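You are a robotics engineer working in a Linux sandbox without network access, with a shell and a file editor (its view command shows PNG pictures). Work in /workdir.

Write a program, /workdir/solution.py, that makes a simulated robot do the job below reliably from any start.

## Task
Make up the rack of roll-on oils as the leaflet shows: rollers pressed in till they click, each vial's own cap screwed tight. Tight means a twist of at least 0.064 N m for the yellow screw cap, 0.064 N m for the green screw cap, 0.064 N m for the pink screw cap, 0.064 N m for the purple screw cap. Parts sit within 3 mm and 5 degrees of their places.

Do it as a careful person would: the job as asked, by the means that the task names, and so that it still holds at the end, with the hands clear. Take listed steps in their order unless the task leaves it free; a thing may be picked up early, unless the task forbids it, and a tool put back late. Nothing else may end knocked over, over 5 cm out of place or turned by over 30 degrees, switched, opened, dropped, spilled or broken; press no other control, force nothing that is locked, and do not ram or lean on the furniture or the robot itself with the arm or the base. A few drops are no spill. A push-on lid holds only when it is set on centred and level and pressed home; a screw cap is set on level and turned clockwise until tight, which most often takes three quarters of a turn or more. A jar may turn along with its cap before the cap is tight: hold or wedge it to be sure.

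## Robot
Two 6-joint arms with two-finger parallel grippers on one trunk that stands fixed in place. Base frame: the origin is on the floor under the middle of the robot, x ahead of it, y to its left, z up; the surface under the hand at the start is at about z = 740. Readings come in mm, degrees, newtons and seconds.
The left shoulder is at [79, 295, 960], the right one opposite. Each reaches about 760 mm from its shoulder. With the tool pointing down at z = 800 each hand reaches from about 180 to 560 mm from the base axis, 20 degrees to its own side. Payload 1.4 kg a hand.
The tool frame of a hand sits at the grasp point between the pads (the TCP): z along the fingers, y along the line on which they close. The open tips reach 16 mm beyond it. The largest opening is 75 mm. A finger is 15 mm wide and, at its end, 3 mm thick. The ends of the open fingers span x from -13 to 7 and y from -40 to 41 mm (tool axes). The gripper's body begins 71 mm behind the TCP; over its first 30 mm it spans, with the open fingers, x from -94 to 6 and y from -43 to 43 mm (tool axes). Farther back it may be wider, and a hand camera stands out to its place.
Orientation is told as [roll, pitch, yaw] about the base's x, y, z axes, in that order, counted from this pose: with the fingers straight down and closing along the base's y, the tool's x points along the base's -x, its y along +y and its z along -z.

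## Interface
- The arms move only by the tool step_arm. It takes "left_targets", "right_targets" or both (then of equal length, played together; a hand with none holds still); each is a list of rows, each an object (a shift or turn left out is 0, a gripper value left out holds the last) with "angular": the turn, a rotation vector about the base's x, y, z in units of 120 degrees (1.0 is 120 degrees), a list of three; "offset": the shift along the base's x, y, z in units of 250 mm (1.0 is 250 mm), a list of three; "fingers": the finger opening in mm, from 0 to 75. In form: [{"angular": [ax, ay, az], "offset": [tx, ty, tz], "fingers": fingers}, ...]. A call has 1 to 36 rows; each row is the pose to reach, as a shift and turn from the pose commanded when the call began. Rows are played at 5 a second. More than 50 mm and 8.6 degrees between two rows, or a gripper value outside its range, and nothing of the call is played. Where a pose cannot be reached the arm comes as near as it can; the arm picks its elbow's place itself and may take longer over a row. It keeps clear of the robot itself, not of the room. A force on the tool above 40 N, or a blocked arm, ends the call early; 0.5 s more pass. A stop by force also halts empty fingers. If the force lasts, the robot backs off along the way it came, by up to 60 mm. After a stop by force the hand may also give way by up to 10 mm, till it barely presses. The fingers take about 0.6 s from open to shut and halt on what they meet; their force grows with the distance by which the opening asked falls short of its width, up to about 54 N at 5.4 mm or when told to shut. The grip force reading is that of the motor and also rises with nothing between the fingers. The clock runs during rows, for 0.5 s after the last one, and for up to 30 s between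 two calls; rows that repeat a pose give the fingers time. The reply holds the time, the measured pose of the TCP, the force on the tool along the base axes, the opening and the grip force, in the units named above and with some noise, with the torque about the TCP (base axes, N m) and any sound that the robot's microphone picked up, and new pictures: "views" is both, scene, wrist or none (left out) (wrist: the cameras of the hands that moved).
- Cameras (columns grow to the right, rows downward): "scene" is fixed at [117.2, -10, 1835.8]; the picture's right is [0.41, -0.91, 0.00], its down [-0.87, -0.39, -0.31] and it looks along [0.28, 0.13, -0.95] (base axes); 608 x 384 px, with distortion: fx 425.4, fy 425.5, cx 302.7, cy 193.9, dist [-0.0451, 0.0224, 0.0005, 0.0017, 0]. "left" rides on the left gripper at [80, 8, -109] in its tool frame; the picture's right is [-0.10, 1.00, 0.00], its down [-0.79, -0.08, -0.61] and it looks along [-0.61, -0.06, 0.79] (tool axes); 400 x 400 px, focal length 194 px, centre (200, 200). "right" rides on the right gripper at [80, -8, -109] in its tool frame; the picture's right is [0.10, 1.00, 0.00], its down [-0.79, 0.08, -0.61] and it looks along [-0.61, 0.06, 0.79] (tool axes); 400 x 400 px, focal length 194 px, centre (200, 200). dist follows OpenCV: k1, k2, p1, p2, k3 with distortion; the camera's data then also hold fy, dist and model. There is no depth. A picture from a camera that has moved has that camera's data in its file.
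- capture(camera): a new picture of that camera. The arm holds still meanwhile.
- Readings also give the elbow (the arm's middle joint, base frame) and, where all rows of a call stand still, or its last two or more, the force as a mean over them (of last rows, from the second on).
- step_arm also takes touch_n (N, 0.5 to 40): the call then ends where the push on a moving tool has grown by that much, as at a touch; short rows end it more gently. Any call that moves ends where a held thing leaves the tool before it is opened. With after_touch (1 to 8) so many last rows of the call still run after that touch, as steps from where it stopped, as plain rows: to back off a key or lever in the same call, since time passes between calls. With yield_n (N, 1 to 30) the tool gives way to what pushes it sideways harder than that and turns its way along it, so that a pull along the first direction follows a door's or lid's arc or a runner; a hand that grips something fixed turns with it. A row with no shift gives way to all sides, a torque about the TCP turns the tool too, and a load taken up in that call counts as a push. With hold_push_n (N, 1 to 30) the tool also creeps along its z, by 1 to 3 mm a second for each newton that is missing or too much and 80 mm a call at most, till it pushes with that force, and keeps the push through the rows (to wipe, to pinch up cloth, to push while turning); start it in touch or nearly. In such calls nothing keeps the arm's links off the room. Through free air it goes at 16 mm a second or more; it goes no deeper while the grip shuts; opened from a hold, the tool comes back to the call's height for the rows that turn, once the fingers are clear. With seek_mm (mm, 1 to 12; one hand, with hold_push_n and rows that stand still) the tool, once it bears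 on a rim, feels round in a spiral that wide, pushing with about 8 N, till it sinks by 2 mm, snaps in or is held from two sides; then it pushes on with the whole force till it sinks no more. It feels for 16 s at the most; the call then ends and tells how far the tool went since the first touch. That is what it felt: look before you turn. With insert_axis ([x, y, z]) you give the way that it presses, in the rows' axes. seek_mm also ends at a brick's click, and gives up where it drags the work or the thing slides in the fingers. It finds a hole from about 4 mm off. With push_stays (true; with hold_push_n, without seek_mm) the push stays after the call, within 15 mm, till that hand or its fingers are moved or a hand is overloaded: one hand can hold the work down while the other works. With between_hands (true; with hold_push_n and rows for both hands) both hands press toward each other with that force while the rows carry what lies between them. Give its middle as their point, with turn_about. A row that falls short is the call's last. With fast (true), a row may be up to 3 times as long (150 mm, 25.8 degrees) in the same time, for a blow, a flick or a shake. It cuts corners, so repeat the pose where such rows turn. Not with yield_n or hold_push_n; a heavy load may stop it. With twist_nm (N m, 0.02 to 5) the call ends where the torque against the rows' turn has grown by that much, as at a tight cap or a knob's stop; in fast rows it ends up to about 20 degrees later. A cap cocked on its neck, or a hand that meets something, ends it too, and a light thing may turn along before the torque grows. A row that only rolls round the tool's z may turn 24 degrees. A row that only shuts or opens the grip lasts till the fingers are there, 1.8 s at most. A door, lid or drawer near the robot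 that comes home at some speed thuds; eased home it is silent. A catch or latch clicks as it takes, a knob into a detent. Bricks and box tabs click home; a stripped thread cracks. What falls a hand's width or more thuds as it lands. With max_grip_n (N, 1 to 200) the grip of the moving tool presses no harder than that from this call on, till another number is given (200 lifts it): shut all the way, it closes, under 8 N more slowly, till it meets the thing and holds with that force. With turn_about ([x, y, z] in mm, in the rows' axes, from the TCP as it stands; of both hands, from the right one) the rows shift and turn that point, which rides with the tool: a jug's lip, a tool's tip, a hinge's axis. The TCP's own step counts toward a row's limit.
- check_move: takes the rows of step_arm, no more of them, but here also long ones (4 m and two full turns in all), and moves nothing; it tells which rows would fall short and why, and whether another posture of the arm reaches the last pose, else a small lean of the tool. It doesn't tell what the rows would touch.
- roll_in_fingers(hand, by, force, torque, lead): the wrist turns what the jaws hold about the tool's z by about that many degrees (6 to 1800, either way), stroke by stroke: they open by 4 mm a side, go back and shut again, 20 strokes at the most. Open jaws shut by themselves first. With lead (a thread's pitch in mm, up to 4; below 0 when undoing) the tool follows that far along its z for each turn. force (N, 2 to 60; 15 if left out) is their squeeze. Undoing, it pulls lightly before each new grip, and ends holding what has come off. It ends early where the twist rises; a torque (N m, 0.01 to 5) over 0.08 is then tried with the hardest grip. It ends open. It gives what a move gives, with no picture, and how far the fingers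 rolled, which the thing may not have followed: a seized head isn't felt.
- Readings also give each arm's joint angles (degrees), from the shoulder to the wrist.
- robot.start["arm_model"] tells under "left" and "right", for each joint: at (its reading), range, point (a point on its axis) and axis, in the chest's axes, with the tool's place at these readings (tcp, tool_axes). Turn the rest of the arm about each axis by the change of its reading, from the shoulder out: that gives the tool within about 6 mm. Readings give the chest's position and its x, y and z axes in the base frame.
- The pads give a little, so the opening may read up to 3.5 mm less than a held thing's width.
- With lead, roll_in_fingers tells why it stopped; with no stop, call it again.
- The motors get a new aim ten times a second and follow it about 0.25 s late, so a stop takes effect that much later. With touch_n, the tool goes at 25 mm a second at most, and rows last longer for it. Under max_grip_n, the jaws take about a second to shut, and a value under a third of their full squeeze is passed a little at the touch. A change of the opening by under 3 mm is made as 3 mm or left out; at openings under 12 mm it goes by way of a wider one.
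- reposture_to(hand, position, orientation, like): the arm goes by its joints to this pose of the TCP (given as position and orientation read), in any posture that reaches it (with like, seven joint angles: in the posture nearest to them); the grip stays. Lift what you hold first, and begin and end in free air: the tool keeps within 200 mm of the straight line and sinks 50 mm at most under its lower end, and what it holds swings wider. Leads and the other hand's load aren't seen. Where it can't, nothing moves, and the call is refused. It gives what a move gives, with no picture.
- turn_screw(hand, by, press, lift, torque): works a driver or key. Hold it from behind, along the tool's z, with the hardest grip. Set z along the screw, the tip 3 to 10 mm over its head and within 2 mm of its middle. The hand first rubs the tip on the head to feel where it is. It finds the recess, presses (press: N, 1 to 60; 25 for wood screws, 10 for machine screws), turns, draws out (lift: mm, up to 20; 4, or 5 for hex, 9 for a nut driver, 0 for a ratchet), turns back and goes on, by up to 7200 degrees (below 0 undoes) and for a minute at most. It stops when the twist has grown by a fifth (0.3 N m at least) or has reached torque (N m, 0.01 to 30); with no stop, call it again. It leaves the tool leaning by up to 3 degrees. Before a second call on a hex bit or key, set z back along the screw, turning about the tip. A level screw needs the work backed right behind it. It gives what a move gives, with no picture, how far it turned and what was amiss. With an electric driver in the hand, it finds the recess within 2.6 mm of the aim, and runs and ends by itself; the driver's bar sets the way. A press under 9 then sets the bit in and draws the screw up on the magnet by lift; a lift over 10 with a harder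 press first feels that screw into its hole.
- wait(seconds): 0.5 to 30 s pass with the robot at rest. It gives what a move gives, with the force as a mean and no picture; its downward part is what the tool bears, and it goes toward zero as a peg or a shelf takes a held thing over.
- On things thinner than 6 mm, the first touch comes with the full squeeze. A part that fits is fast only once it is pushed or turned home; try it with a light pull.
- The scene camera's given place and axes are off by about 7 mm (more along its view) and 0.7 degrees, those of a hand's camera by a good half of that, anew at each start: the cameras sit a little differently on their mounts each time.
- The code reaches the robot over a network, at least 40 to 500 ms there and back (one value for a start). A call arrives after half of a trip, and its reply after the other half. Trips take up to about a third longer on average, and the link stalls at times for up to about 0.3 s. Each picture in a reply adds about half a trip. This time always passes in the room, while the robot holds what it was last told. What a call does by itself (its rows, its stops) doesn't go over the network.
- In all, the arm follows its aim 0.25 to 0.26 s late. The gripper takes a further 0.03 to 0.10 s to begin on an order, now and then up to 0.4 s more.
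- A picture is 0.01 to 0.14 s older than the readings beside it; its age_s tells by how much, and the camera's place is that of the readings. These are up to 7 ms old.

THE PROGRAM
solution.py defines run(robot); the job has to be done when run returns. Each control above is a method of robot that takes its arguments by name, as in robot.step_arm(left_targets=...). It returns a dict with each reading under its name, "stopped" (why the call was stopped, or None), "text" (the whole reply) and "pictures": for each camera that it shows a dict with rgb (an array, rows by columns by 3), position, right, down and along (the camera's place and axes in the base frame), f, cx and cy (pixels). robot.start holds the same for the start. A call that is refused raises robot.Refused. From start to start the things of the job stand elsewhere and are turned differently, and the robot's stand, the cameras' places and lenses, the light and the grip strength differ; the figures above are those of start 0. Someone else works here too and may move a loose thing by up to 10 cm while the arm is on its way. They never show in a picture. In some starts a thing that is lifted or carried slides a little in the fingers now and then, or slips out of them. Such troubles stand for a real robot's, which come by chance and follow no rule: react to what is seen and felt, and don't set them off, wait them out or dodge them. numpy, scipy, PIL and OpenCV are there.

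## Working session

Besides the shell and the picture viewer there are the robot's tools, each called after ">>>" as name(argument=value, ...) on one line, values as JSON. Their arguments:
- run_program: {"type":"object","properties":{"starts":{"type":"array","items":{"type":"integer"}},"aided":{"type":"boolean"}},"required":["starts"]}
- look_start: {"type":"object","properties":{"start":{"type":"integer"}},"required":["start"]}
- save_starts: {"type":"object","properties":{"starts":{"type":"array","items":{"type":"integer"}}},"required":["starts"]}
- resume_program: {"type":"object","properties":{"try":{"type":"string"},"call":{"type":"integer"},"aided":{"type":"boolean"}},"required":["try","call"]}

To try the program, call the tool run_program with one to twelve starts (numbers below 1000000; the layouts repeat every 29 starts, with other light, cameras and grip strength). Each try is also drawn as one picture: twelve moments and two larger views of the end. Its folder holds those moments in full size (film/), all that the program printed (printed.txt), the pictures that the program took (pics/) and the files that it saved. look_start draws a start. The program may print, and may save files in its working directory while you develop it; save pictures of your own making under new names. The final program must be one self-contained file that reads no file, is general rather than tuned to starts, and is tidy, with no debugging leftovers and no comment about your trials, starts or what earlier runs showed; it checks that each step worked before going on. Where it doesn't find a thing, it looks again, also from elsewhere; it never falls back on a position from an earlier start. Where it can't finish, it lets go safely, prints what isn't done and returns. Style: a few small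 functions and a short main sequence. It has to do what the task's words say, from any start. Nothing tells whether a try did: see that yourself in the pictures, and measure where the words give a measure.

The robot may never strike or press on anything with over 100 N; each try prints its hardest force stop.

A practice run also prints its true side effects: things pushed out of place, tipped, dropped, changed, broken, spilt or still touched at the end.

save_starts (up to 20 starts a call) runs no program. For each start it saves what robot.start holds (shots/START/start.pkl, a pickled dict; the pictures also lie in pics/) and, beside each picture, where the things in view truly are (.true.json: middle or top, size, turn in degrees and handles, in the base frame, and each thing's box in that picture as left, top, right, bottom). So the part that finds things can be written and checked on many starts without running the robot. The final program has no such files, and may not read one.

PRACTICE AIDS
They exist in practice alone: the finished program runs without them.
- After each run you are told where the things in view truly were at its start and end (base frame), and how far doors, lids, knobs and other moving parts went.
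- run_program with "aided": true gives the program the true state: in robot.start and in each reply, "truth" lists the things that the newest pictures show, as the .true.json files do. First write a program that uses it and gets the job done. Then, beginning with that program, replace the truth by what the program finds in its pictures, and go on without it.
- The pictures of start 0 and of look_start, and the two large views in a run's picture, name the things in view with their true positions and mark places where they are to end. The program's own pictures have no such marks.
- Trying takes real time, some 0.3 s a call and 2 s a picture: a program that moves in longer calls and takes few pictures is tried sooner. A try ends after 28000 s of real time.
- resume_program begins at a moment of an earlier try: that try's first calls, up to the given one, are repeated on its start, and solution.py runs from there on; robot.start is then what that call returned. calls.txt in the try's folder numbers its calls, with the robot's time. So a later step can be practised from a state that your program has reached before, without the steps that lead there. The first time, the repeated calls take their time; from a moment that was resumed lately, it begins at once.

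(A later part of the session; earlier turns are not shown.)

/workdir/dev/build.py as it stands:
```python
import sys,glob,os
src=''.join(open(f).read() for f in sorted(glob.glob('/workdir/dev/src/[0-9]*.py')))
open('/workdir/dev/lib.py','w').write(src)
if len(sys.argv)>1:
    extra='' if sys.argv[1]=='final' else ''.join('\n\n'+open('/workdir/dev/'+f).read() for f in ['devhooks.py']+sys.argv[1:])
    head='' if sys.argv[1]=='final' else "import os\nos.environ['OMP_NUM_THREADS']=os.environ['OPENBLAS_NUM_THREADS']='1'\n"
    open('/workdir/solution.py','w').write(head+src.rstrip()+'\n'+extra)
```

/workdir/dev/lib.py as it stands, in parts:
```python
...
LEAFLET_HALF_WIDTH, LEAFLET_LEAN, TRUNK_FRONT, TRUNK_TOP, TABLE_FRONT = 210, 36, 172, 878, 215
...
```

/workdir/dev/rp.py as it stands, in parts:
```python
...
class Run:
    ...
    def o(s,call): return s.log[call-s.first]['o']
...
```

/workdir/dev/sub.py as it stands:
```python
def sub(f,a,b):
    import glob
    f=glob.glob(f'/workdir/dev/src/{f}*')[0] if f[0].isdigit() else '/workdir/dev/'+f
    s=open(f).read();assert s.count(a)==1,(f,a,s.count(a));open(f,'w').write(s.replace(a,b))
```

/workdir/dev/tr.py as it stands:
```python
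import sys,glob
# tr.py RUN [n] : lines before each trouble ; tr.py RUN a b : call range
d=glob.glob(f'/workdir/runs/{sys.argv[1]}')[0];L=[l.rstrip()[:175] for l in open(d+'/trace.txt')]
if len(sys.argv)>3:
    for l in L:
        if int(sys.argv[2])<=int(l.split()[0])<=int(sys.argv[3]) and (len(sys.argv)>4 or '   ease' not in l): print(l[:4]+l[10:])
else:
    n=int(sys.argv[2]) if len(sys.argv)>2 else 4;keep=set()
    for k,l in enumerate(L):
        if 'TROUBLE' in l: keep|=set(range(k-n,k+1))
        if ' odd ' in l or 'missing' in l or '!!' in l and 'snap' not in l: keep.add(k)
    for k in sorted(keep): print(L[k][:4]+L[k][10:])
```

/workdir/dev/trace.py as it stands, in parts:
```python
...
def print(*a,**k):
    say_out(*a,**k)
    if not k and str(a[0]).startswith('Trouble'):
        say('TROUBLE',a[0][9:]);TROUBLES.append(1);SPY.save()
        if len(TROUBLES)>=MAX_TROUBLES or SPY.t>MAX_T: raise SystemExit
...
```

>>> resume_program(try="034_start130", call=265, aided=true)

```text
start 130: the program ran to its end; ended at 673 s after 25 calls; force stops 0; side effects: none; picture: runs/036_start130/film.png
truly, at the start (base frame, mm): bamboo base middle [445.0, 80.0, 763.0], turned -90.0 degrees; hole plate middle [545.0, 90.0, 756.0], turned -90.0 degrees; yellow oil vial middle [453.0, 236.0, 786.0], turned -55.0 degrees; green oil vial middle [465.0, 365.0, 786.0], turned 48.0 degrees; pink oil vial middle [607.0, 394.0, 786.0], turned 158.0 degrees; purple oil vial middle [403.0, 387.0, 786.0], turned -26.0 degrees; roller insert middle [643.0, 208.0, 751.0], turned 145.0 degrees; yellow screw cap middle [496.0, -294.0, 753.0], turned -174.0 degrees; roller insert middle [619.0, -3.0, 760.0], turned 76.0 degrees; green screw cap middle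 [486.0, -219.0, 763.0], turned 93.0 degrees; roller insert middle [597.0, -248.0, 760.0], turned 11.0 degrees; pink screw cap middle [467.0, -171.0, 763.0], turned 166.0 degrees; roller insert middle [542.0, -244.0, 760.0], turned 39.0 degrees; purple screw cap middle [251.0, -117.0, 754.0], turned 85.0 degrees; roller block middle [560.0, -148.0, 755.0], turned -90.0 degrees; oil board middle [505.0, 80.0, 744.0], turned -90.0 degrees
truly, at the end (base frame, mm): bamboo base middle [446.0, 81.0, 763.0], turned -90.0 degrees; hole plate middle [445.0, 81.0, 778.0], turned -90.0 degrees; yellow oil vial middle [445.0, 164.0, 792.0], turned -70.0 degrees; green oil vial middle [445.0, 110.0, 792.0], turned 10.0 degrees; pink oil vial middle [445.0, 54.0, 792.0], turned 135.0 degrees; purple oil vial middle [446.0, -2.0, 792.0], turned -78.0 degrees; roller insert middle [446.0, -2.0, 832.0], turned 93.0 degrees; yellow screw cap middle [349.0, 181.0, 753.0], turned -90.0 degrees; roller insert middle [445.0, 54.0, 832.0], turned 107.0 degrees; roller insert middle [445.0, 110.0, 832.0], turned 56.0 degrees; pink screw cap middle [467.0, -171.0, 763.0], turned 166.0 degrees; roller insert middle [445.0, 164.0, 832.0], turned 61.0 degrees; purple screw cap middle [251.0, -117.0, 754.0], turned 85.0 degrees; oil board middle [505.0, 80.0, 744.0], turned -90.0 degrees
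Trouble: the yellow cap is no longer where it was.
calls 290 t 672 cpu 5 MB 204
```

```bash
cd /workdir/dev; python3 - <<'E'
from rp import *
R=Run('036_start130')
for c in (279,281,282,283,284): print(c,R.o(c)['text'][:900].replace('\n',' | '),'\n')
E
```

```text
279 time_s: 648.1 | left_position: [229.5, 492.7, 963.3] | left_orientation: [1.2, 3.2, 47.7] | left_ft_force: [-1.1, -0.9, -0.2] | left_wrist_torque: [0.05, -0.03, 0.05] | left_grip_width: 74.5 | left_grip_force: 0.0 | left_joint angles: [-47.9, 9.3, 0.0, 99.0, 74.9, 91.2, -0.2] | left_elbow: [102.1, 346.0, 1220.9] | right_position: [495.3, -304.3, 804.7] | right_orientation: [3.3, 28.9, -80.4] | right_ft_force: [1.1, -0.1, -0.5] | right_wrist_torque: [0.0, -0.01, 0.02] | right_grip_width: 25.8 | right_grip_force: 16.4 | right_joint angles: [-15.4, 57.7, 0.0, 69.3, 62.9, 62.5, 63.4] | right_elbow: [293.9, -365.2, 1101.0] | right joints allow a turn about the tool's z of: [50.0, -190.0] | chest position: [0.1, 0.0, 959.9] | chest axes: [[1.0, 0.0, 0.0], [0.0, 1.0, 0.0], [0.0, 0.0, 1.0]] 

281 time_s: 654.9 | left_position: [229.5, 492.7, 963.3] | left_orientation: [1.2, 3.2, 47.7] | left_ft_force: [-0.1, 0.4, 0.0] | left_wrist_torque: [0.03, 0.01, -0.01] | left_grip_width: 74.5 | left_grip_force: 0.1 | left_joint angles: [-47.9, 9.3, 0.0, 99.0, 74.9, 91.2, -0.2] | left_elbow: [102.1, 346.0, 1220.9] | right_position: [310.2, 129.8, 901.0] | right_orientation: [27.8, -61.4, -23.7] | right_ft_force: [-0.5, -1.1, 0.3] | right_wrist_torque: [0.01, 0.02, 0.03] | right_grip_width: 25.8 | right_grip_force: 17.2 | right_joint angles: [73.4, 29.7, 0.0, 103.2, 6.1, 145.9, 57.9] | right_elbow: [103.1, -155.1, 1189.1] | right hand out of reach, approached as far as the arm can: row 24 (row 24: the arm would meet the robot's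 body; short by 29.0 mm and 3.0 degrees) | right joints allow a turn about the tool's z of: [60.0, 0.0] | chest position: [0.1, 0.0, 959.9] | chest axes: [[1.0, 0.0, 0.0], [0.0, 1.0, 0.0], [0.0, 0.0, 1.0]] 

282 time_s: 656.1 | left_position: [229.5, 492.7, 963.3] | left_orientation: [1.2, 3.2, 47.7] | left_ft_force: [-0.5, 0.2, 1.2] | left_wrist_torque: [-0.03, 0.0, 0.01] | left_grip_width: 74.5 | left_grip_force: 0.0 | left_joint angles: [-47.9, 9.3, 0.0, 99.0, 74.9, 91.2, -0.2] | left_elbow: [102.1, 346.0, 1220.9] | right_position: [309.9, 129.8, 900.0] | right_orientation: [27.6, -61.4, -23.5] | right_ft_force: [-0.3, -1.9, 0.7] | right_wrist_torque: [-0.01, 0.01, 0.0] | right_grip_width: 25.8 | right_grip_force: 16.3 | right_joint angles: [73.4, 29.9, 0.0, 103.2, 6.1, 145.9, 58.0] | right_elbow: [103.1, -155.1, 1189.1] | right hand out of reach, approached as far as the arm can: row 1 (row 1: the arm would meet the robot's body; short by 7.0 mm and 0.0 degrees) | right joints allow a turn about the tool's z of: [60.0, 0.0] | chest position: [0.1, 0.0, 959.9] | chest axes: [[1.0, 0.0, 0.0], [0.0, 1.0, 0.0], [0.0, 0.0, 1.0]] 

283 time_s: 657.6 | left_position: [229.5, 492.7, 963.3] | left_orientation: [1.2, 3.2, 47.7] | left_ft_force: [-0.2, 0.9, -0.3] | left_mean force: [-0.06, -0.47, 0.02] | left_wrist_torque: [0.03, -0.03, 0.0] | left_grip_width: 74.5 | left_grip_force: 0.0 | left_joint angles: [-47.9, 9.3, 0.0, 99.0, 74.9, 91.2, -0.2] | left_elbow: [102.1, 346.0, 1220.9] | right_position: [311.0, 130.4, 901.0] | right_orientation: [28.2, -61.4, -24.1] | right_ft_force: [-0.1, 0.0, 1.0] | right_mean force: [-0.27, 0.08, 0.44] | right_wrist_torque: [-0.02, -0.03, -0.02] | right_grip_width: 39.1 | right_grip_force: 0.1 | right_joint angles: [73.3, 29.9, 0.0, 103.2,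 5.7, 145.9, 57.9] | right_elbow: [103.1, -155.1, 1189.1] | right joints allow a turn about the tool's z of: [60.0, 0.0] | chest position: [0.1, 0.0, 959.9] | chest axes: [[1.0, 0.0, 0.0], [0.0, 1.0, 0.0], [0.0, 0.0, 1.0]] | heard: thud 

284 time_s: 664.8 | left_position: [229.5, 492.7, 963.3] | left_orientation: [1.2, 3.2, 47.7] | left_ft_force: [0.1, 0.2, 0.5] | left_wrist_torque: [-0.01, -0.01, 0.0] | left_grip_width: 74.5 | left_grip_force: 0.0 | left_joint angles: [-47.9, 9.3, 0.0, 99.0, 74.9, 91.2, -0.2] | left_elbow: [102.1, 346.0, 1220.9] | right_position: [317.3, 147.1, 1073.1] | right_orientation: [52.1, -60.7, -45.3] | right_ft_force: [-0.2, 0.4, -0.5] | right_wrist_torque: [-0.01, -0.03, 0.0] | right_grip_width: 39.1 | right_grip_force: 0.0 | right_joint angles: [73.9, 19.1, 0.0, 85.9, 20.0, 148.4, 54.7] | right_elbow: [90.0, -198.1, 1208.9] | right joints allow a turn about the tool's z of: [60.0, -180.0] | chest position: [0.1, 0.0, 959.9] | chest axes: [[1.0, 0.0, 0.0], [0.0, 1.0, 0.0], [0.0, 0.0, 1.0]] 
```

```bash
cd /workdir/dev; python3 - <<'E'
from sub import sub
sub('50_',"'the measured one' in self.reply['text']","any(words in self.reply['text'] for words in ('out of reach', 'the measured one'))")
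sub('60_',"210, 36, 172, 878, 215","210, 36, 195, 885, 215")
E
grep -n "out of reach" src/50*; python3 build.py; (OMP_NUM_THREADS=1 python3 t28.py "range(0,29,2)" > /tmp/t28a.txt 2>&1 &) ; OMP_NUM_THREADS=1 python3 t28.py "range(1,29,2)" > /tmp/t28b.txt 2>&1; sleep 40;  cat /tmp/t28a.txt /tmp/t28b.txt | sort -n | cut -c1-330 | grep ":"; cat /tmp/t28a.txt /tmp/t28b.txt | wc -l
```

```text
90:            if self.reply['stopped'] or any(words in self.reply['text'] for words in ('out of reach', 'the measured one')):
92:                raise Trouble(f"the {self.name} arm was stopped: {self.reply['stopped'] or 'out of reach'}")
3 44 roller[668, -8]T90: l-40(3,0,2) l10(0,0,0)|roller[668, -8]T90: l140(6,1,2) r-40(1,0,2) l10(0,0,0)
4 44 roller[514, 10]T135: r140(3,0,2) l-40(1,0,2) l10(0,0,0)
7 31 roller[692, 125]T90: l43.75L(3,0,1) r80(0,1,0) r55(1,0,0) l10(0,0,0)
11 42 pink vial[677, 344]T90: l35L(0,0,0) r90(1,1,0) r60(0,0,1) l10(0,0,0)|roller[507, -224]T90: r55(6,0,0) l10(0,0,0)
16 32 roller[601, -164]T90: r-40(3,1,2) l20(1,0,0)
17 37 roller[697, 121]T135: l45.0L(0,0,0) r140(0,1,2) l-40(1,0,2) l10(0,0,0)
20 84 roller[339, -58]T90: r40.0L(0,0,1) r-90(1,0,0) r55(2,0,0) l10(0,0,0)|roller[339, -58]T90: r40.0L(0,0,1) l100(0,0,0) r55(2,0,0) l10(0,0,0)
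24 22 pink cap[564, -253]T0: r20(0,0,0) sweep108@20
25 12 pink cap[475, -150]T0: r20(0,0,0) sweep108@20
27 27 pink cap[661, -308]T0: r30(0,0,0) sweep108@20
29
```

```bash
cd /workdir/dev; python3 build.py trace.py; cp -r src src_037
python3 -c "print([(n,n%29) for n in (130,131,132,134,135,137,138,140,141,142,147,136)])"
```

```text
[(130, 14), (131, 15), (132, 16), (134, 18), (135, 19), (137, 21), (138, 22), (140, 24), (141, 25), (142, 26), (147, 2), (136, 20)]
```

>>> run_program(starts=[130,131,132,134,135,137,138,140,141,142,147,136], aided=true)

```text
start 130: the program ran to its end; ended at 1573 s after 614 calls; force stops 0; side effects: none; picture: runs/037_start130/film.png
truly, at the start (base frame, mm): bamboo base middle [445.0, 80.0, 763.0], turned -90.0 degrees; hole plate middle [545.0, 90.0, 756.0], turned -90.0 degrees; yellow oil vial middle [453.0, 236.0, 786.0], turned -55.0 degrees; green oil vial middle [465.0, 365.0, 786.0], turned 48.0 degrees; pink oil vial middle [607.0, 394.0, 786.0], turned 158.0 degrees; purple oil vial middle [403.0, 387.0, 786.0], turned -26.0 degrees; roller insert middle [643.0, 208.0, 751.0], turned 145.0 degrees; yellow screw cap middle [496.0, -294.0, 753.0], turned -174.0 degrees; roller insert middle [619.0, -3.0, 760.0], turned 76.0 degrees; green screw cap middle [486.0, -219.0, 763.0], turned 93.0 degrees; roller insert middle [597.0, -248.0, 760.0], turned 11.0 degrees; pink screw cap middle [467.0, -171.0, 763.0], turned 166.0 degrees; roller insert middle [542.0, -244.0, 760.0], turned 39.0 degrees; purple screw cap middle [251.0, -117.0, 754.0], turned 85.0 degrees; roller block middle [560.0, -148.0, 755.0], turned -90.0 degrees; oil board middle [505.0, 80.0, 744.0], turned -90.0 degrees
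truly, at the end (base frame, mm): bamboo base middle [447.0, 81.0, 763.0], turned -91.0 degrees; hole plate middle [446.0, 81.0, 778.0], turned -91.0 degrees; yellow oil vial middle [448.0, 166.0, 792.0], turned 109.0 degrees; green oil vial middle [447.0, 110.0, 792.0], turned 168.0 degrees; pink oil vial middle [447.0, 52.0, 792.0], turned -37.0 degrees; purple oil vial middle [443.0, -2.0, 792.0], turned 101.0 degrees; yellow screw cap middle [448.0, 166.0, 833.0], turned -55.0 degrees; green screw cap middle [447.0, 110.0, 833.0], turned 106.0 degrees; pink screw cap middle [447.0, 52.0, 833.0], turned -157.0 degrees; purple screw cap middle [443.0, -2.0, 833.0], turned 93.0 degrees; roller block middle [560.0, -147.0, 755.0], turned -90.0 degrees; oil board middle [505.0, 80.0, 744.0], turned -90.0 degrees
Trouble: the right arm was stopped: out of reach.
Trouble: the purple cap is no longer where it was.
The rack is made up.
calls 614 t 1573 cpu 71 MB 413

start 131: the program ran to its end; ended at 1457 s after 653 calls; force stops 0; side effects: none; picture: runs/037_start131/film.png
truly, at the start (base frame, mm): bamboo base middle [445.0, 80.0, 763.0], turned -90.0 degrees; hole plate middle [545.0, 90.0, 756.0], turned -90.0 degrees; yellow oil vial middle [487.0, 247.0, 786.0], turned -141.0 degrees; green oil vial middle [410.0, 336.0, 786.0], turned -22.0 degrees; pink oil vial middle [546.0, 342.0, 786.0], turned 39.0 degrees; purple oil vial middle [338.0, 184.0, 754.0], turned -85.0 degrees; roller insert middle [647.0, 73.0, 751.0], turned -115.0 degrees; yellow screw cap middle [656.0, -209.0, 753.0], turned 95.0 degrees; roller insert middle [636.0, 34.0, 751.0], turned -137.0 degrees; green screw cap middle [474.0, -219.0, 763.0],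 turned -73.0 degrees; roller insert middle [526.0, -50.0, 760.0], turned -18.0 degrees; pink screw cap middle [476.0, -99.0, 763.0], turned -167.0 degrees; roller insert middle [599.0, -259.0, 760.0], turned -63.0 degrees; purple screw cap middle [408.0, -286.0, 753.0], turned 2.0 degrees; oil board middle [505.0, 80.0, 744.0], turned -90.0 degrees
truly, at the end (base frame, mm): bamboo base middle [447.0, 82.0, 763.0], turned -91.0 degrees; hole plate middle [448.0, 83.0, 778.0], turned -91.0 degrees; yellow oil vial middle [448.0, 168.0, 792.0], turned 31.0 degrees; green oil vial middle [447.0, 112.0, 792.0], turned 128.0 degrees; pink oil vial middle [446.0, 56.0, 792.0], turned 155.0 degrees; purple oil vial middle [447.0, 0.0, 792.0], turned -99.0 degrees; roller insert middle [447.0, 0.0, 832.0], turned -47.0 degrees; yellow screw cap middle [448.0, 168.0, 833.0], turned -105.0 degrees; green screw cap middle [447.0, 112.0, 833.0], turned -43.0 degrees; pink screw cap middle [446.0, 56.0, 833.0], turned -164.0 degrees; purple screw cap middle [447.0, 0.0, 833.0], turned 77.0 degrees; oil board middle [505.0, 80.0, 744.0], turned -90.0 degrees
Trouble: the roller is no longer where it was.
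The rack is made up.
calls 653 t 1457 cpu 89 MB 414

start 132: the program ran to its end; ended at 1426 s after 578 calls; force stops 0; side effects: none; picture: runs/037_start132/film.png
truly, at the start (base frame, mm): bamboo base middle [445.0, 30.0, 763.0], turned -90.0 degrees; hole plate middle [609.0, 123.0, 756.0], turned 99.0 degrees; yellow oil vial middle [452.0, 343.0, 786.0], turned -22.0 degrees; green oil vial middle [524.0, 200.0, 786.0], turned 98.0 degrees; pink oil vial middle [549.0, 322.0, 786.0], turned 13.0 degrees; purple oil vial middle [526.0, 108.0, 786.0], turned -115.0 degrees; roller insert middle [601.0, -164.0, 757.0], turned -93.0 degrees; yellow screw cap middle [622.0, -212.0, 763.0], turned -80.0 degrees; roller insert middle [595.0, -23.0, 760.0], turned 28.0 degrees; green screw cap middle [354.0, -127.0, 753.0], turned -95.0 degrees; roller insert middle [514.0, -162.0, 760.0], turned -133.0 degrees; pink screw cap middle [390.0, -90.0, 763.0], turned -88.0 degrees; roller insert middle [517.0, -263.0, 760.0], turned -105.0 degrees; purple screw cap middle [458.0, -293.0, 763.0], turned 172.0 degrees
truly, at the end (base frame, mm): bamboo base middle [446.0, 33.0, 763.0], turned -91.0 degrees; hole plate middle [446.0, 34.0, 778.0], turned 89.0 degrees; yellow oil vial middle [447.0, 118.0, 792.0], turned 106.0 degrees; green oil vial middle [446.0, 63.0, 792.0], turned -122.0 degrees; pink oil vial middle [445.0, 6.0, 792.0], turned 137.0 degrees; purple oil vial middle [443.0, -50.0, 792.0], turned 24.0 degrees; yellow screw cap middle [447.0, 118.0, 833.0], turned -63.0 degrees; green screw cap middle [446.0, 63.0, 833.0], turned -44.0 degrees; pink screw cap middle [445.0, 6.0, 833.0], turned -92.0 degrees; purple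 screw cap middle [443.0, -50.0, 833.0], turned -169.0 degrees
The rack is made up.
calls 578 t 1426 cpu 76 MB 413

start 134: the program ran to its end; ended at 1258 s after 576 calls; force stops 0; side effects: none; picture: runs/037_start134/film.png
truly, at the start (base frame, mm): bamboo base middle [445.0, 130.0, 763.0], turned -90.0 degrees; hole plate middle [545.0, 140.0, 756.0], turned -90.0 degrees; yellow oil vial middle [398.0, 405.0, 786.0], turned -116.0 degrees; green oil vial middle [473.0, 289.0, 786.0], turned -127.0 degrees; pink oil vial middle [595.0, 376.0, 786.0], turned -172.0 degrees; purple oil vial middle [455.0, 463.0, 786.0], turned 80.0 degrees; roller insert middle [593.0, 19.0, 760.0], turned 145.0 degrees; yellow screw cap middle [654.0, -205.0, 753.0], turned -99.0 degrees; roller insert middle [597.0, -81.0, 760.0], turned 22.0 degrees; green screw cap middle [496.0, -77.0, 763.0], turned 80.0 degrees; roller insert middle [324.0, -11.0, 748.0], turned -49.0 degrees; pink screw cap middle [451.0, -22.0, 763.0], turned -8.0 degrees; roller insert middle [528.0, -13.0, 760.0], turned 3.0 degrees; purple screw cap middle [412.0, -157.0, 763.0], turned -156.0 degrees; roller block middle [560.0, -98.0, 755.0], turned -90.0 degrees; oil board middle [505.0, 130.0, 744.0], turned -90.0 degrees
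truly, at the end (base frame, mm): bamboo base middle [447.0, 133.0, 763.0], turned -91.0 degrees; hole plate middle [446.0, 134.0, 778.0], turned -91.0 degrees; yellow oil vial middle [448.0, 218.0, 792.0], turned 33.0 degrees; green oil vial middle [446.0, 162.0, 792.0], turned 18.0 degrees; pink oil vial middle [445.0, 106.0, 792.0], turned -36.0 degrees; purple oil vial middle [444.0, 50.0, 792.0], turned -179.0 degrees; yellow screw cap middle [448.0, 218.0, 833.0], turned 10.0 degrees; green screw cap middle [446.0, 162.0, 833.0], turned 75.0 degrees; pink screw cap middle [445.0, 106.0, 833.0], turned 7.0 degrees; purple screw cap middle [444.0, 50.0, 833.0], turned -159.0 degrees; roller block middle [560.0, -98.0, 755.0], turned -90.0 degrees; oil board middle [505.0, 130.0, 744.0], turned -90.0 degrees
The rack is made up.
calls 576 t 1258 cpu 74 MB 475

start 135: the program ran to its end; ended at 1387 s after 601 calls; force stops 0; side effects: none; picture: runs/037_start135/film.png
truly, at the start (base frame, mm): bamboo base middle [434.0, 128.0, 763.0], turned -82.0 degrees; hole plate middle [589.0, 114.0, 756.0], turned 79.0 degrees; yellow oil vial middle [325.0, 329.0, 754.0], turned 90.0 degrees; green oil vial middle [446.0, 416.0, 786.0], turned -177.0 degrees; pink oil vial middle [510.0, 415.0, 786.0], turned 158.0 degrees; purple oil vial middle [467.0, 312.0, 786.0], turned 70.0 degrees; roller insert middle [541.0, -46.0, 760.0], turned 118.0 degrees; yellow screw cap middle [501.0, -252.0, 763.0], turned 77.0 degrees; roller insert middle [618.0, -97.0, 760.0], turned 33.0 degrees; green screw cap middle [490.0, -95.0, 763.0], turned -90.0 degrees; roller insert middle [613.0, -180.0, 760.0], turned -7.0 degrees; pink screw cap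 middle [640.0, -275.0, 753.0], turned 48.0 degrees; roller insert middle [507.0, -134.0, 760.0], turned 6.0 degrees; purple screw cap middle [353.0, -301.0, 754.0], turned 163.0 degrees; oil board middle [505.0, 80.0, 744.0], turned -90.0 degrees; roller block middle [560.0, -148.0, 755.0], turned -90.0 degrees
truly, at the end (base frame, mm): bamboo base middle [436.0, 130.0, 763.0], turned -83.0 degrees; hole plate middle [436.0, 130.0, 778.0], turned 97.0 degrees; yellow oil vial middle [425.0, 214.0, 792.0], turned -132.0 degrees; green oil vial middle [431.0, 158.0, 792.0], turned -49.0 degrees; pink oil vial middle [438.0, 103.0, 792.0], turned -93.0 degrees; purple oil vial middle [445.0, 48.0, 792.0], turned -162.0 degrees; yellow screw cap middle [425.0, 214.0, 833.0], turned 152.0 degrees; green screw cap middle [431.0, 158.0, 833.0], turned -80.0 degrees; pink screw cap middle [438.0, 103.0, 833.0], turned -137.0 degrees; purple screw cap middle [445.0, 48.0, 833.0], turned -175.0 degrees; oil board middle [505.0, 80.0, 744.0], turned -90.0 degrees; roller block middle [560.0, -148.0, 755.0], turned -90.0 degrees
The rack is made up.
calls 601 t 1387 cpu 78 MB 414

start 137: the program ran to its end; ended at 1472 s after 676 calls; force stops 0; side effects: none; picture: runs/037_start137/film.png
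truly, at the start (base frame, mm): bamboo base middle [445.0, 30.0, 763.0], turned -90.0 degrees; hole plate middle [545.0, 40.0, 756.0], turned -90.0 degrees; yellow oil vial middle [472.0, 332.0, 786.0], turned -72.0 degrees; green oil vial middle [409.0, 294.0, 786.0], turned 153.0 degrees; pink oil vial middle [586.0, 283.0, 786.0], turned 6.0 degrees; purple oil vial middle [394.0, 217.0, 786.0], turned -39.0 degrees; roller insert middle [611.0, -19.0, 760.0], turned 157.0 degrees; yellow screw cap middle [466.0, -247.0, 763.0], turned 11.0 degrees; roller insert middle [621.0, -108.0, 760.0], turned 20.0 degrees; green screw cap middle [517.0, -285.0, 763.0], turned -176.0 degrees; roller insert middle [506.0, -121.0, 760.0], turned 156.0 degrees; pink screw cap middle [354.0, -125.0, 753.0], turned -92.0 degrees; roller insert middle [478.0, -302.0, 760.0], turned 52.0 degrees; purple screw cap middle [395.0, -295.0, 763.0], turned -172.0 degrees
truly, at the end (base frame, mm): bamboo base middle [446.0, 32.0, 763.0], turned -91.0 degrees; hole plate middle [446.0, 33.0, 778.0], turned -91.0 degrees; yellow oil vial middle [448.0, 117.0, 792.0], turned 75.0 degrees; green oil vial middle [446.0, 62.0, 792.0], turned 145.0 degrees; pink oil vial middle [446.0, 4.0, 792.0], turned 116.0 degrees; purple oil vial middle [443.0, -51.0, 792.0], turned 112.0 degrees; yellow screw cap middle [448.0, 117.0, 833.0], turned 4.0 degrees; roller insert middle [443.0, -51.0, 832.0], turned -156.0 degrees; green screw cap middle [446.0, 62.0, 833.0], turned -158.0 degrees; pink screw cap middle [446.0, 4.0, 833.0], turned -77.0 degrees; purple screw cap middle [443.0, -51.0, 833.0], turned -134.0 degrees
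Trouble: the left arm was stopped: stopped in row 8 (left hand): the held thing left the tool; the commanded pose is now the measured one.
Trouble: the yellow cap is no longer where it was.
The rack is made up.
calls 676 t 1472 cpu 97 MB 413

start 138: the program ran to its end; ended at 1323 s after 611 calls; force stops 0; side effects: none; picture: runs/037_start138/film.png
truly, at the start (base frame, mm): bamboo base middle [445.0, 180.0, 763.0], turned -90.0 degrees; hole plate middle [545.0, 190.0, 756.0], turned -90.0 degrees; yellow oil vial middle [477.0, 361.0, 786.0], turned 75.0 degrees; green oil vial middle [413.0, 333.0, 786.0], turned -21.0 degrees; pink oil vial middle [613.0, 453.0, 786.0], turned -141.0 degrees; purple oil vial middle [394.0, 401.0, 786.0], turned -53.0 degrees; roller insert middle [611.0, 187.0, 760.0], turned 1.0 degrees; yellow screw cap middle [498.0, -59.0, 763.0], turned -6.0 degrees; roller insert middle [648.0, 107.0, 751.0], turned -1.0 degrees; green screw cap middle [503.0, -154.0, 763.0], turned -9.0 degrees; roller insert middle [597.0, -52.0, 760.0], turned 51.0 degrees; pink screw cap middle [388.0, -5.0, 763.0], turned -5.0 degrees; roller insert middle [591.0, -126.0, 760.0], turned -92.0 degrees; purple screw cap middle [327.0, -54.0, 754.0], turned -176.0 degrees
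truly, at the end (base frame, mm): bamboo base middle [444.0, 182.0, 763.0], turned -91.0 degrees; hole plate middle [444.0, 182.0, 778.0], turned -92.0 degrees; yellow oil vial middle [446.0, 267.0, 792.0], turned -121.0 degrees; green oil vial middle [444.0, 211.0, 792.0], turned 81.0 degrees; pink oil vial middle [443.0, 155.0, 792.0], turned -14.0 degrees; purple oil vial middle [441.0, 99.0, 792.0], turned 80.0 degrees; yellow screw cap middle [446.0, 267.0, 833.0], turned 26.0 degrees; green screw cap middle [444.0, 211.0, 833.0], turned 32.0 degrees; pink screw cap middle [443.0, 155.0, 833.0], turned -8.0 degrees; purple screw cap middle [441.0, 99.0, 833.0], turned -154.0 degrees
Trouble: the plate does not drop into the base.
The rack is made up.
calls 611 t 1323 cpu 75 MB 413

start 140: the program ran to its end; ended at 1421 s after 627 calls; force stops 0; side effects: none; picture: runs/037_start140/film.png
truly, at the start (base frame, mm): bamboo base middle [495.0, 30.0, 763.0], turned -90.0 degrees; hole plate middle [631.0, 18.0, 756.0], turned -104.0 degrees; yellow oil vial middle [502.0, 343.0, 786.0], turned -55.0 degrees; green oil vial middle [522.0, 194.0, 786.0], turned 123.0 degrees; pink oil vial middle [716.0, 268.0, 772.0], turned -50.0 degrees; purple oil vial middle [438.0, 265.0, 786.0], turned -62.0 degrees; roller insert middle [647.0, -144.0, 760.0], turned 100.0 degrees; yellow screw cap middle [560.0, -189.0, 763.0], turned 120.0 degrees; roller insert middle [645.0, -186.0, 760.0], turned 60.0 degrees; green screw cap middle [661.0, -241.0, 763.0], turned -144.0 degrees; roller insert middle [525.0, -273.0, 760.0], turned 103.0 degrees; pink screw cap middle [564.0, -253.0, 763.0], turned 108.0 degrees; roller insert middle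 [556.0, -343.0, 748.0], turned -108.0 degrees; purple screw cap middle [395.0, -226.0, 754.0], turned -2.0 degrees
truly, at the end (base frame, mm): bamboo base middle [497.0, 32.0, 763.0], turned -91.0 degrees; hole plate middle [497.0, 33.0, 778.0], turned -91.0 degrees; yellow oil vial middle [498.0, 117.0, 792.0], turned 70.0 degrees; green oil vial middle [497.0, 61.0, 792.0], turned -159.0 degrees; pink oil vial middle [498.0, 5.0, 792.0], turned 94.0 degrees; purple oil vial middle [495.0, -52.0, 792.0], turned 13.0 degrees; roller insert middle [495.0, -52.0, 832.0], turned -109.0 degrees; yellow screw cap middle [498.0, 117.0, 833.0], turned 155.0 degrees; green screw cap middle [497.0, 61.0, 833.0], turned 156.0 degrees; pink screw cap middle [498.0, 5.0, 833.0], turned 41.0 degrees; purple screw cap middle [495.0, -52.0, 833.0], turned -47.0 degrees
The rack is made up.
calls 627 t 1421 cpu 87 MB 414

start 141: the program ran to its end; ended at 1311 s after 587 calls; force stops 0; side effects: none; picture: runs/037_start141/film.png
truly, at the start (base frame, mm): bamboo base middle [495.0, 30.0, 763.0], turned -90.0 degrees; hole plate middle [595.0, 40.0, 756.0], turned -90.0 degrees; yellow oil vial middle [439.0, 332.0, 786.0], turned -32.0 degrees; green oil vial middle [495.0, 258.0, 786.0], turned -88.0 degrees; pink oil vial middle [575.0, 222.0, 786.0], turned 119.0 degrees; purple oil vial middle [451.0, 201.0, 786.0], turned 9.0 degrees; roller insert middle [643.0, 93.0, 760.0], turned 68.0 degrees; yellow screw cap middle [565.0, -265.0, 763.0], turned 85.0 degrees; roller insert middle [669.0, -92.0, 760.0], turned -4.0 degrees; green screw cap middle [527.0, -175.0, 763.0], turned 59.0 degrees; roller insert middle [548.0, -11.0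, 760.0], turned 68.0 degrees; pink screw cap middle [475.0, -150.0, 763.0], turned -90.0 degrees; roller insert middle [657.0, -193.0, 760.0], turned -176.0 degrees; purple screw cap middle [487.0, -267.0, 763.0], turned 113.0 degrees
truly, at the end (base frame, mm): bamboo base middle [496.0, 33.0, 763.0], turned -92.0 degrees; hole plate middle [495.0, 34.0, 778.0], turned -92.0 degrees; yellow oil vial middle [498.0, 118.0, 792.0], turned 93.0 degrees; green oil vial middle [496.0, 62.0, 792.0], turned -30.0 degrees; pink oil vial middle [495.0, 6.0, 792.0], turned -138.0 degrees; purple oil vial middle [492.0, -49.0, 792.0], turned 153.0 degrees; yellow screw cap middle [498.0, 118.0, 833.0], turned 135.0 degrees; roller insert middle [492.0, -49.0, 832.0], turned -167.0 degrees; green screw cap middle [496.0, 62.0, 833.0], turned -11.0 degrees; pink screw cap middle [495.0, 6.0, 833.0], turned -114.0 degrees; purple screw cap middle [492.0, -49.0, 833.0], turned 136.0 degrees
The rack is made up.
calls 587 t 1311 cpu 60 MB 413

start 142: the program ran to its end; ended at 1103 s after 493 calls; force stops 0; side effects: none; picture: runs/037_start142/film.png
truly, at the start (base frame, mm): bamboo base middle [445.0, 80.0, 763.0], turned -90.0 degrees; hole plate middle [592.0, 125.0, 756.0], turned 82.0 degrees; yellow oil vial middle [454.0, 383.0, 786.0], turned -129.0 degrees; green oil vial middle [514.0, 185.0, 786.0], turned -111.0 degrees; pink oil vial middle [612.0, 363.0, 786.0], turned 28.0 degrees; purple oil vial middle [504.0, 235.0, 786.0], turned 8.0 degrees; roller insert middle [535.0, -45.0, 760.0], turned 82.0 degrees; yellow screw cap middle [494.0, -136.0, 763.0], turned 92.0 degrees; roller insert middle [598.0, -40.0, 760.0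], turned -78.0 degrees; green screw cap middle [522.0, 73.0, 763.0], turned -116.0 degrees; roller insert middle [519.0, 143.0, 760.0], turned -76.0 degrees; pink screw cap middle [425.0, -100.0, 763.0], turned -90.0 degrees; roller insert middle [487.0, -219.0, 760.0], turned -17.0 degrees; purple screw cap middle [425.0, -214.0, 763.0], turned 41.0 degrees
truly, at the end (base frame, mm): bamboo base middle [446.0, 82.0, 763.0], turned -91.0 degrees; hole plate middle [446.0, 83.0, 778.0], turned 89.0 degrees; yellow oil vial middle [447.0, 167.0, 792.0], turned 14.0 degrees; green oil vial middle [446.0, 111.0, 792.0], turned 59.0 degrees; pink oil vial middle [445.0, 56.0, 792.0], turned 169.0 degrees; purple oil vial middle [445.0, -1.0, 792.0], turned 156.0 degrees; yellow screw cap middle [447.0, 167.0, 833.0], turned 145.0 degrees; roller insert middle [445.0, -1.0, 832.0], turned 113.0 degrees; green screw cap middle [446.0, 111.0, 833.0], turned -141.0 degrees; pink screw cap middle [445.0, 56.0, 833.0], turned -94.0 degrees; purple screw cap middle [445.0, -1.0, 833.0], turned 61.0 degrees
The rack is made up.
calls 493 t 1103 cpu 54 MB 413

start 147: the program ran to its end; ended at 1334 s after 602 calls; force stops 0; side effects: none; picture: runs/037_start147/film.png
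truly, at the start (base frame, mm): bamboo base middle [445.0, 80.0, 763.0], turned -90.0 degrees; hole plate middle [545.0, 90.0, 756.0], turned -90.0 degrees; yellow oil vial middle [457.0, 285.0, 786.0], turned -123.0 degrees; green oil vial middle [397.0, 307.0, 786.0], turned -122.0 degrees; pink oil vial middle [619.0, 328.0, 786.0], turned -16.0 degrees; purple oil vial middle [390.0, 359.0, 786.0], turned 102.0 degrees; roller insert middle [612.0, 43.0, 760.0], turned 67.0 degrees; yellow screw cap middle [460.0, -177.0, 763.0], turned 11.0 degrees; roller insert middle [648.0, -70.0, 751.0], turned -179.0 degrees; green screw cap middle [659.0, -231.0, 753.0], turned -86.0 degrees; roller insert middle [479.0, -119.0, 760.0], turned -173.0 degrees; pink screw cap middle [506.0, -231.0, 763.0], turned -34.0 degrees; roller insert middle [640.0, -146.0, 748.0], turned 75.0 degrees; purple screw cap middle [302.0, -128.0, 754.0], turned 56.0 degrees; oil board middle [505.0, 80.0, 744.0], turned -90.0 degrees
truly, at the end (base frame, mm): bamboo base middle [446.0, 82.0, 763.0], turned -91.0 degrees; hole plate middle [446.0, 83.0, 778.0], turned -91.0 degrees; yellow oil vial middle [447.0, 167.0, 792.0], turned 11.0 degrees; green oil vial middle [446.0, 111.0, 792.0], turned -3.0 degrees; pink oil vial middle [446.0, 55.0, 792.0], turned 124.0 degrees; purple oil vial middle [444.0, 0.0, 792.0], turned -146.0 degrees; yellow screw cap middle [447.0, 167.0, 833.0], turned 46.0 degrees; green screw cap middle [446.0, 111.0, 833.0], turned -45.0 degrees; pink screw cap middle [446.0, 55.0, 833.0], turned -20.0 degrees; purple screw cap middle [444.0, 0.0, 833.0], turned 53.0 degrees; oil board middle [505.0, 80.0, 744.0], turned -90.0 degrees
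The rack is made up.
calls 602 t 1334 cpu 82 MB 413

start 136: the program ran to its end; ended at 1817 s after 757 calls; force stops 0; side effects: none; picture: runs/037_start136/film.png
truly, at the start (base frame, mm): bamboo base middle [444.0, 87.0, 763.0], turned -91.0 degrees; hole plate middle [584.0, 156.0, 756.0], turned 93.0 degrees; yellow oil vial middle [438.0, 366.0, 786.0], turned 22.0 degrees; green oil vial middle [340.0, 261.0, 754.0], turned -93.0 degrees; pink oil vial middle [560.0, 410.0, 786.0], turned 63.0 degrees; purple oil vial middle [341.0, 403.0, 754.0], turned 95.0 degrees; roller insert middle [632.0, -17.0, 752.0], turned -100.0 degrees; yellow screw cap middle [645.0, -262.0, 753.0], turned 60.0 degrees; roller insert middle [556.0, -74.0, 765.0], turned 53.0 degrees; green screw cap middle [510.0, -224.0, 763.0], turned -85.0 degrees; roller insert middle [339.0, -58.0, 748.0], turned 58.0 degrees; pink screw cap middle [357.0, -32.0, 753.0], turned 98.0 degrees; roller insert middle [594.0, -219.0, 757.0], turned 86.0 degrees; purple screw cap middle [430.0, -300.0, 754.0], turned -53.0 degrees; roller block middle [557.0, -142.0, 755.0], turned -91.0 degrees; oil board middle [504.0, 86.0, 744.0], turned -91.0 degrees
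truly, at the end (base frame, mm): bamboo base middle [445.0, 88.0, 763.0], turned -92.0 degrees; hole plate middle [445.0, 88.0, 778.0], turned 89.0 degrees; yellow oil vial middle [447.0, 173.0, 792.0], turned 179.0 degrees; green oil vial middle [445.0, 117.0, 792.0], turned 19.0 degrees; pink oil vial middle [444.0, 61.0, 792.0], turned -171.0 degrees; purple oil vial middle [443.0, 5.0, 792.0], turned 74.0 degrees; roller insert middle [443.0, 5.0, 832.0], turned 103.0 degrees; yellow screw cap middle [447.0, 173.0, 833.0], turned -158.0 degrees; green screw cap middle [445.0, 117.0, 833.0], turned -43.0 degrees; pink screw cap middle [444.0, 61.0, 833.0], turned 28.0 degrees; purple screw cap middle [443.0, 5.0, 833.0], turned -40.0 degrees; roller block middle [555.0, -142.0, 755.0], turned -90.0 degrees; oil board middle [504.0, 86.0, 744.0], turned -91.0 degrees
The rack is made up.
calls 757 t 1817 cpu 135 MB 462
```

```bash
cd /workdir/dev; python3 audit.py 037 | cut -c1-200 | tr -d ' ' | paste -sd' '; for s in 130; do echo == $s; python3 tr.py 037_start$s 6 | grep -v " odd "; done;  python3 tr.py 037_start138 37 64 x | cut -c1-140; python3 - <<'E'
from rp import *
for d in sorted(glob.glob('../runs/037_start*')):
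    R=Run(os.path.basename(d))
    for k,e in enumerate(R.log):
        t=e['o'].get('text','')
        odd=[l for l in t.split('\n') if not l.startswith(('time_s','left_','right_','chest','left joints','right joints','heard'))] if e['name'] in('step_arm','reposture_to') else []
        if odd: print(d[-3:],k,odd,e['o'].get('right_position'),e['o'].get('right_joint angles'))
E
```

```text
130[(539,4),(540,4),(540,4),(540,4)][832,832,832,832] 131[(540,4),(539,4),(539,4),(540,4)][832,832,832,832] 132[(539,4),(539,4),(540,4),(540,4)][832,832,832,832] 134[(540,4),(540,4),(540,4),(539,4)][832,832,832,832] 135[(541,4),(541,4),(540,4),(539,4)][832,832,832,832] 136[(540,4),(540,4),(541,4),(540,4)][832,832,832,832] 137[(540,4),(540,4),(540,4),(540,4)][832,832,832,832] 138[(540,4),(541,4),(540,4),(539,4)][832,832,832,832] 140[(540,4),(541,4),(541,4),(539,4)][832,832,832,832] 141[(541,4),(539,4),(541,4),(541,4)][832,832,832,832] 142[(540,4),(540,4),(540,4),(540,4)][832,832,832,832] 147[(540,4),(541,4),(539,4),(540,4)][832,832,832,832]
== 130
 197     press 15 off [-1.9 -0.6 -3.7] F [-1.5 -1.4 13.3]
 198    !! snap None
 198     press 21 off [-2.9 -1.3 -6.3] F [-0.8  0.2 19.1]
 199     press 26 off [-2.3 -1.3 -6.3] F [-1.1 -1.5 19.4]
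 200     press 3.5 off [ 0.8 -0.5 -0.2] F [2.5 3.  3.6]
 200   release roller [446.  104.8 819.8]
 201 TROUBLE the right arm was stopped: out of reach.
 510   look base [59. 13.] err [-1.5 -0.4]
 510   seated pink cap [447.  51. 837.] T0 | true T0 err [-2.8 -0.   4. ] q 0.40
 510 STEP screw_cap purple
 510 plan purple cap right lean 10 cost 0  -> goal
 513   locate purple cap [ 251. -120.  754.] T0 | true T0 err [-1.1 -2.1  0.5] q 0.79
 515   locate purple cap [ 251. -120.  754.] T0 | true T0 err [-82.9  43.3   0.5] q -0.53
 515 TROUBLE the purple cap is no longer where it was.
  37 SURVEY {'base': [446.0, 182.0, 270.0], 'board': [506.0, 182.0, -90.0], 'plate': [546.0, 192.0, 90.0], 'block': [561.0, -47.0, 90.0]}
  37 STEP seat_plate
  37 plan plate left lean 10 cost 0  -> goal
  40   locate plate [547. 192. 756.] T0 | true T0 err [ 0.7 -1.   0. ] [80. 28.]
  42   locate plate [547. 192. 756.] T0 | true T0 err [ 0.8 -1.3  0. ] [78. 29.]
  44     ease [544.  191.9 772.6] off [-0.1  0.   0.3] [-0.1  0.1  0. ]
  47   load 24.8 true-est in tool [0.1 0.4 0.1] T1/1
  47   pick opening 24.8 true-est in tool [0.1 0.4 0.1] T1/1
  49   load 24.8 true-est in tool [0.7 1.3 4.3] T4/1
  49   look base [98. 28.] err [ 0.5 -1.1]
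  51   load 24.8 true-est in tool [0.3 0.5 4. ] T4/0
  51   look base [70. 20.] err [ 0.5 -1.1]
  51   AIM ERROR plate [ 1.  -0.5] z -4.0 target [-0.5  1.1]
  52     ease [442.6 178.1 812.9] off [-0.8  0.7 -1.7] [ 0.2  0.2 -0.1]
  56   load 24.5 true-est in tool [0.6 1.3 3.7] T1/1
  56   look base [99. 30.] err [ 0.3 -1.3]
  58   load 24.5 true-est in tool [0.7 0.5 3.2] T0/0
  58   look base [68. 20.] err [ 0.2 -1. ]
  58   AIM ERROR plate [ 0.  -0.4] z -3.3 target [-0.2  1. ]
  59     ease [442.3 187.1 812.9] off [-0.4  0.6 -1.7] [0.2 0.  0.1]
  63   load 24.5 true-est in tool [1.  0.1 3.4] T1/1
  63   look base [97. 27.] err [0.7 0.6]
130 201 ["right hand out of reach, approached as far as the arm can: row 1 (row 1: the arm can't take that pose from this posture; short by 0.0 mm and 4.0 degrees)"] [439.6, 113.2, 854.8] [47.2, 54.7, 0.0, 54.8, 42.3, 89.6, 2.1]
137 84 ['stopped in row 8 (left hand): the held thing left the tool; the commanded pose is now the measured one'] [226.9, -498.2, 959.0] [-48.4, 8.0, 0.0, 101.0, 72.1, 91.8, -1.4]
```

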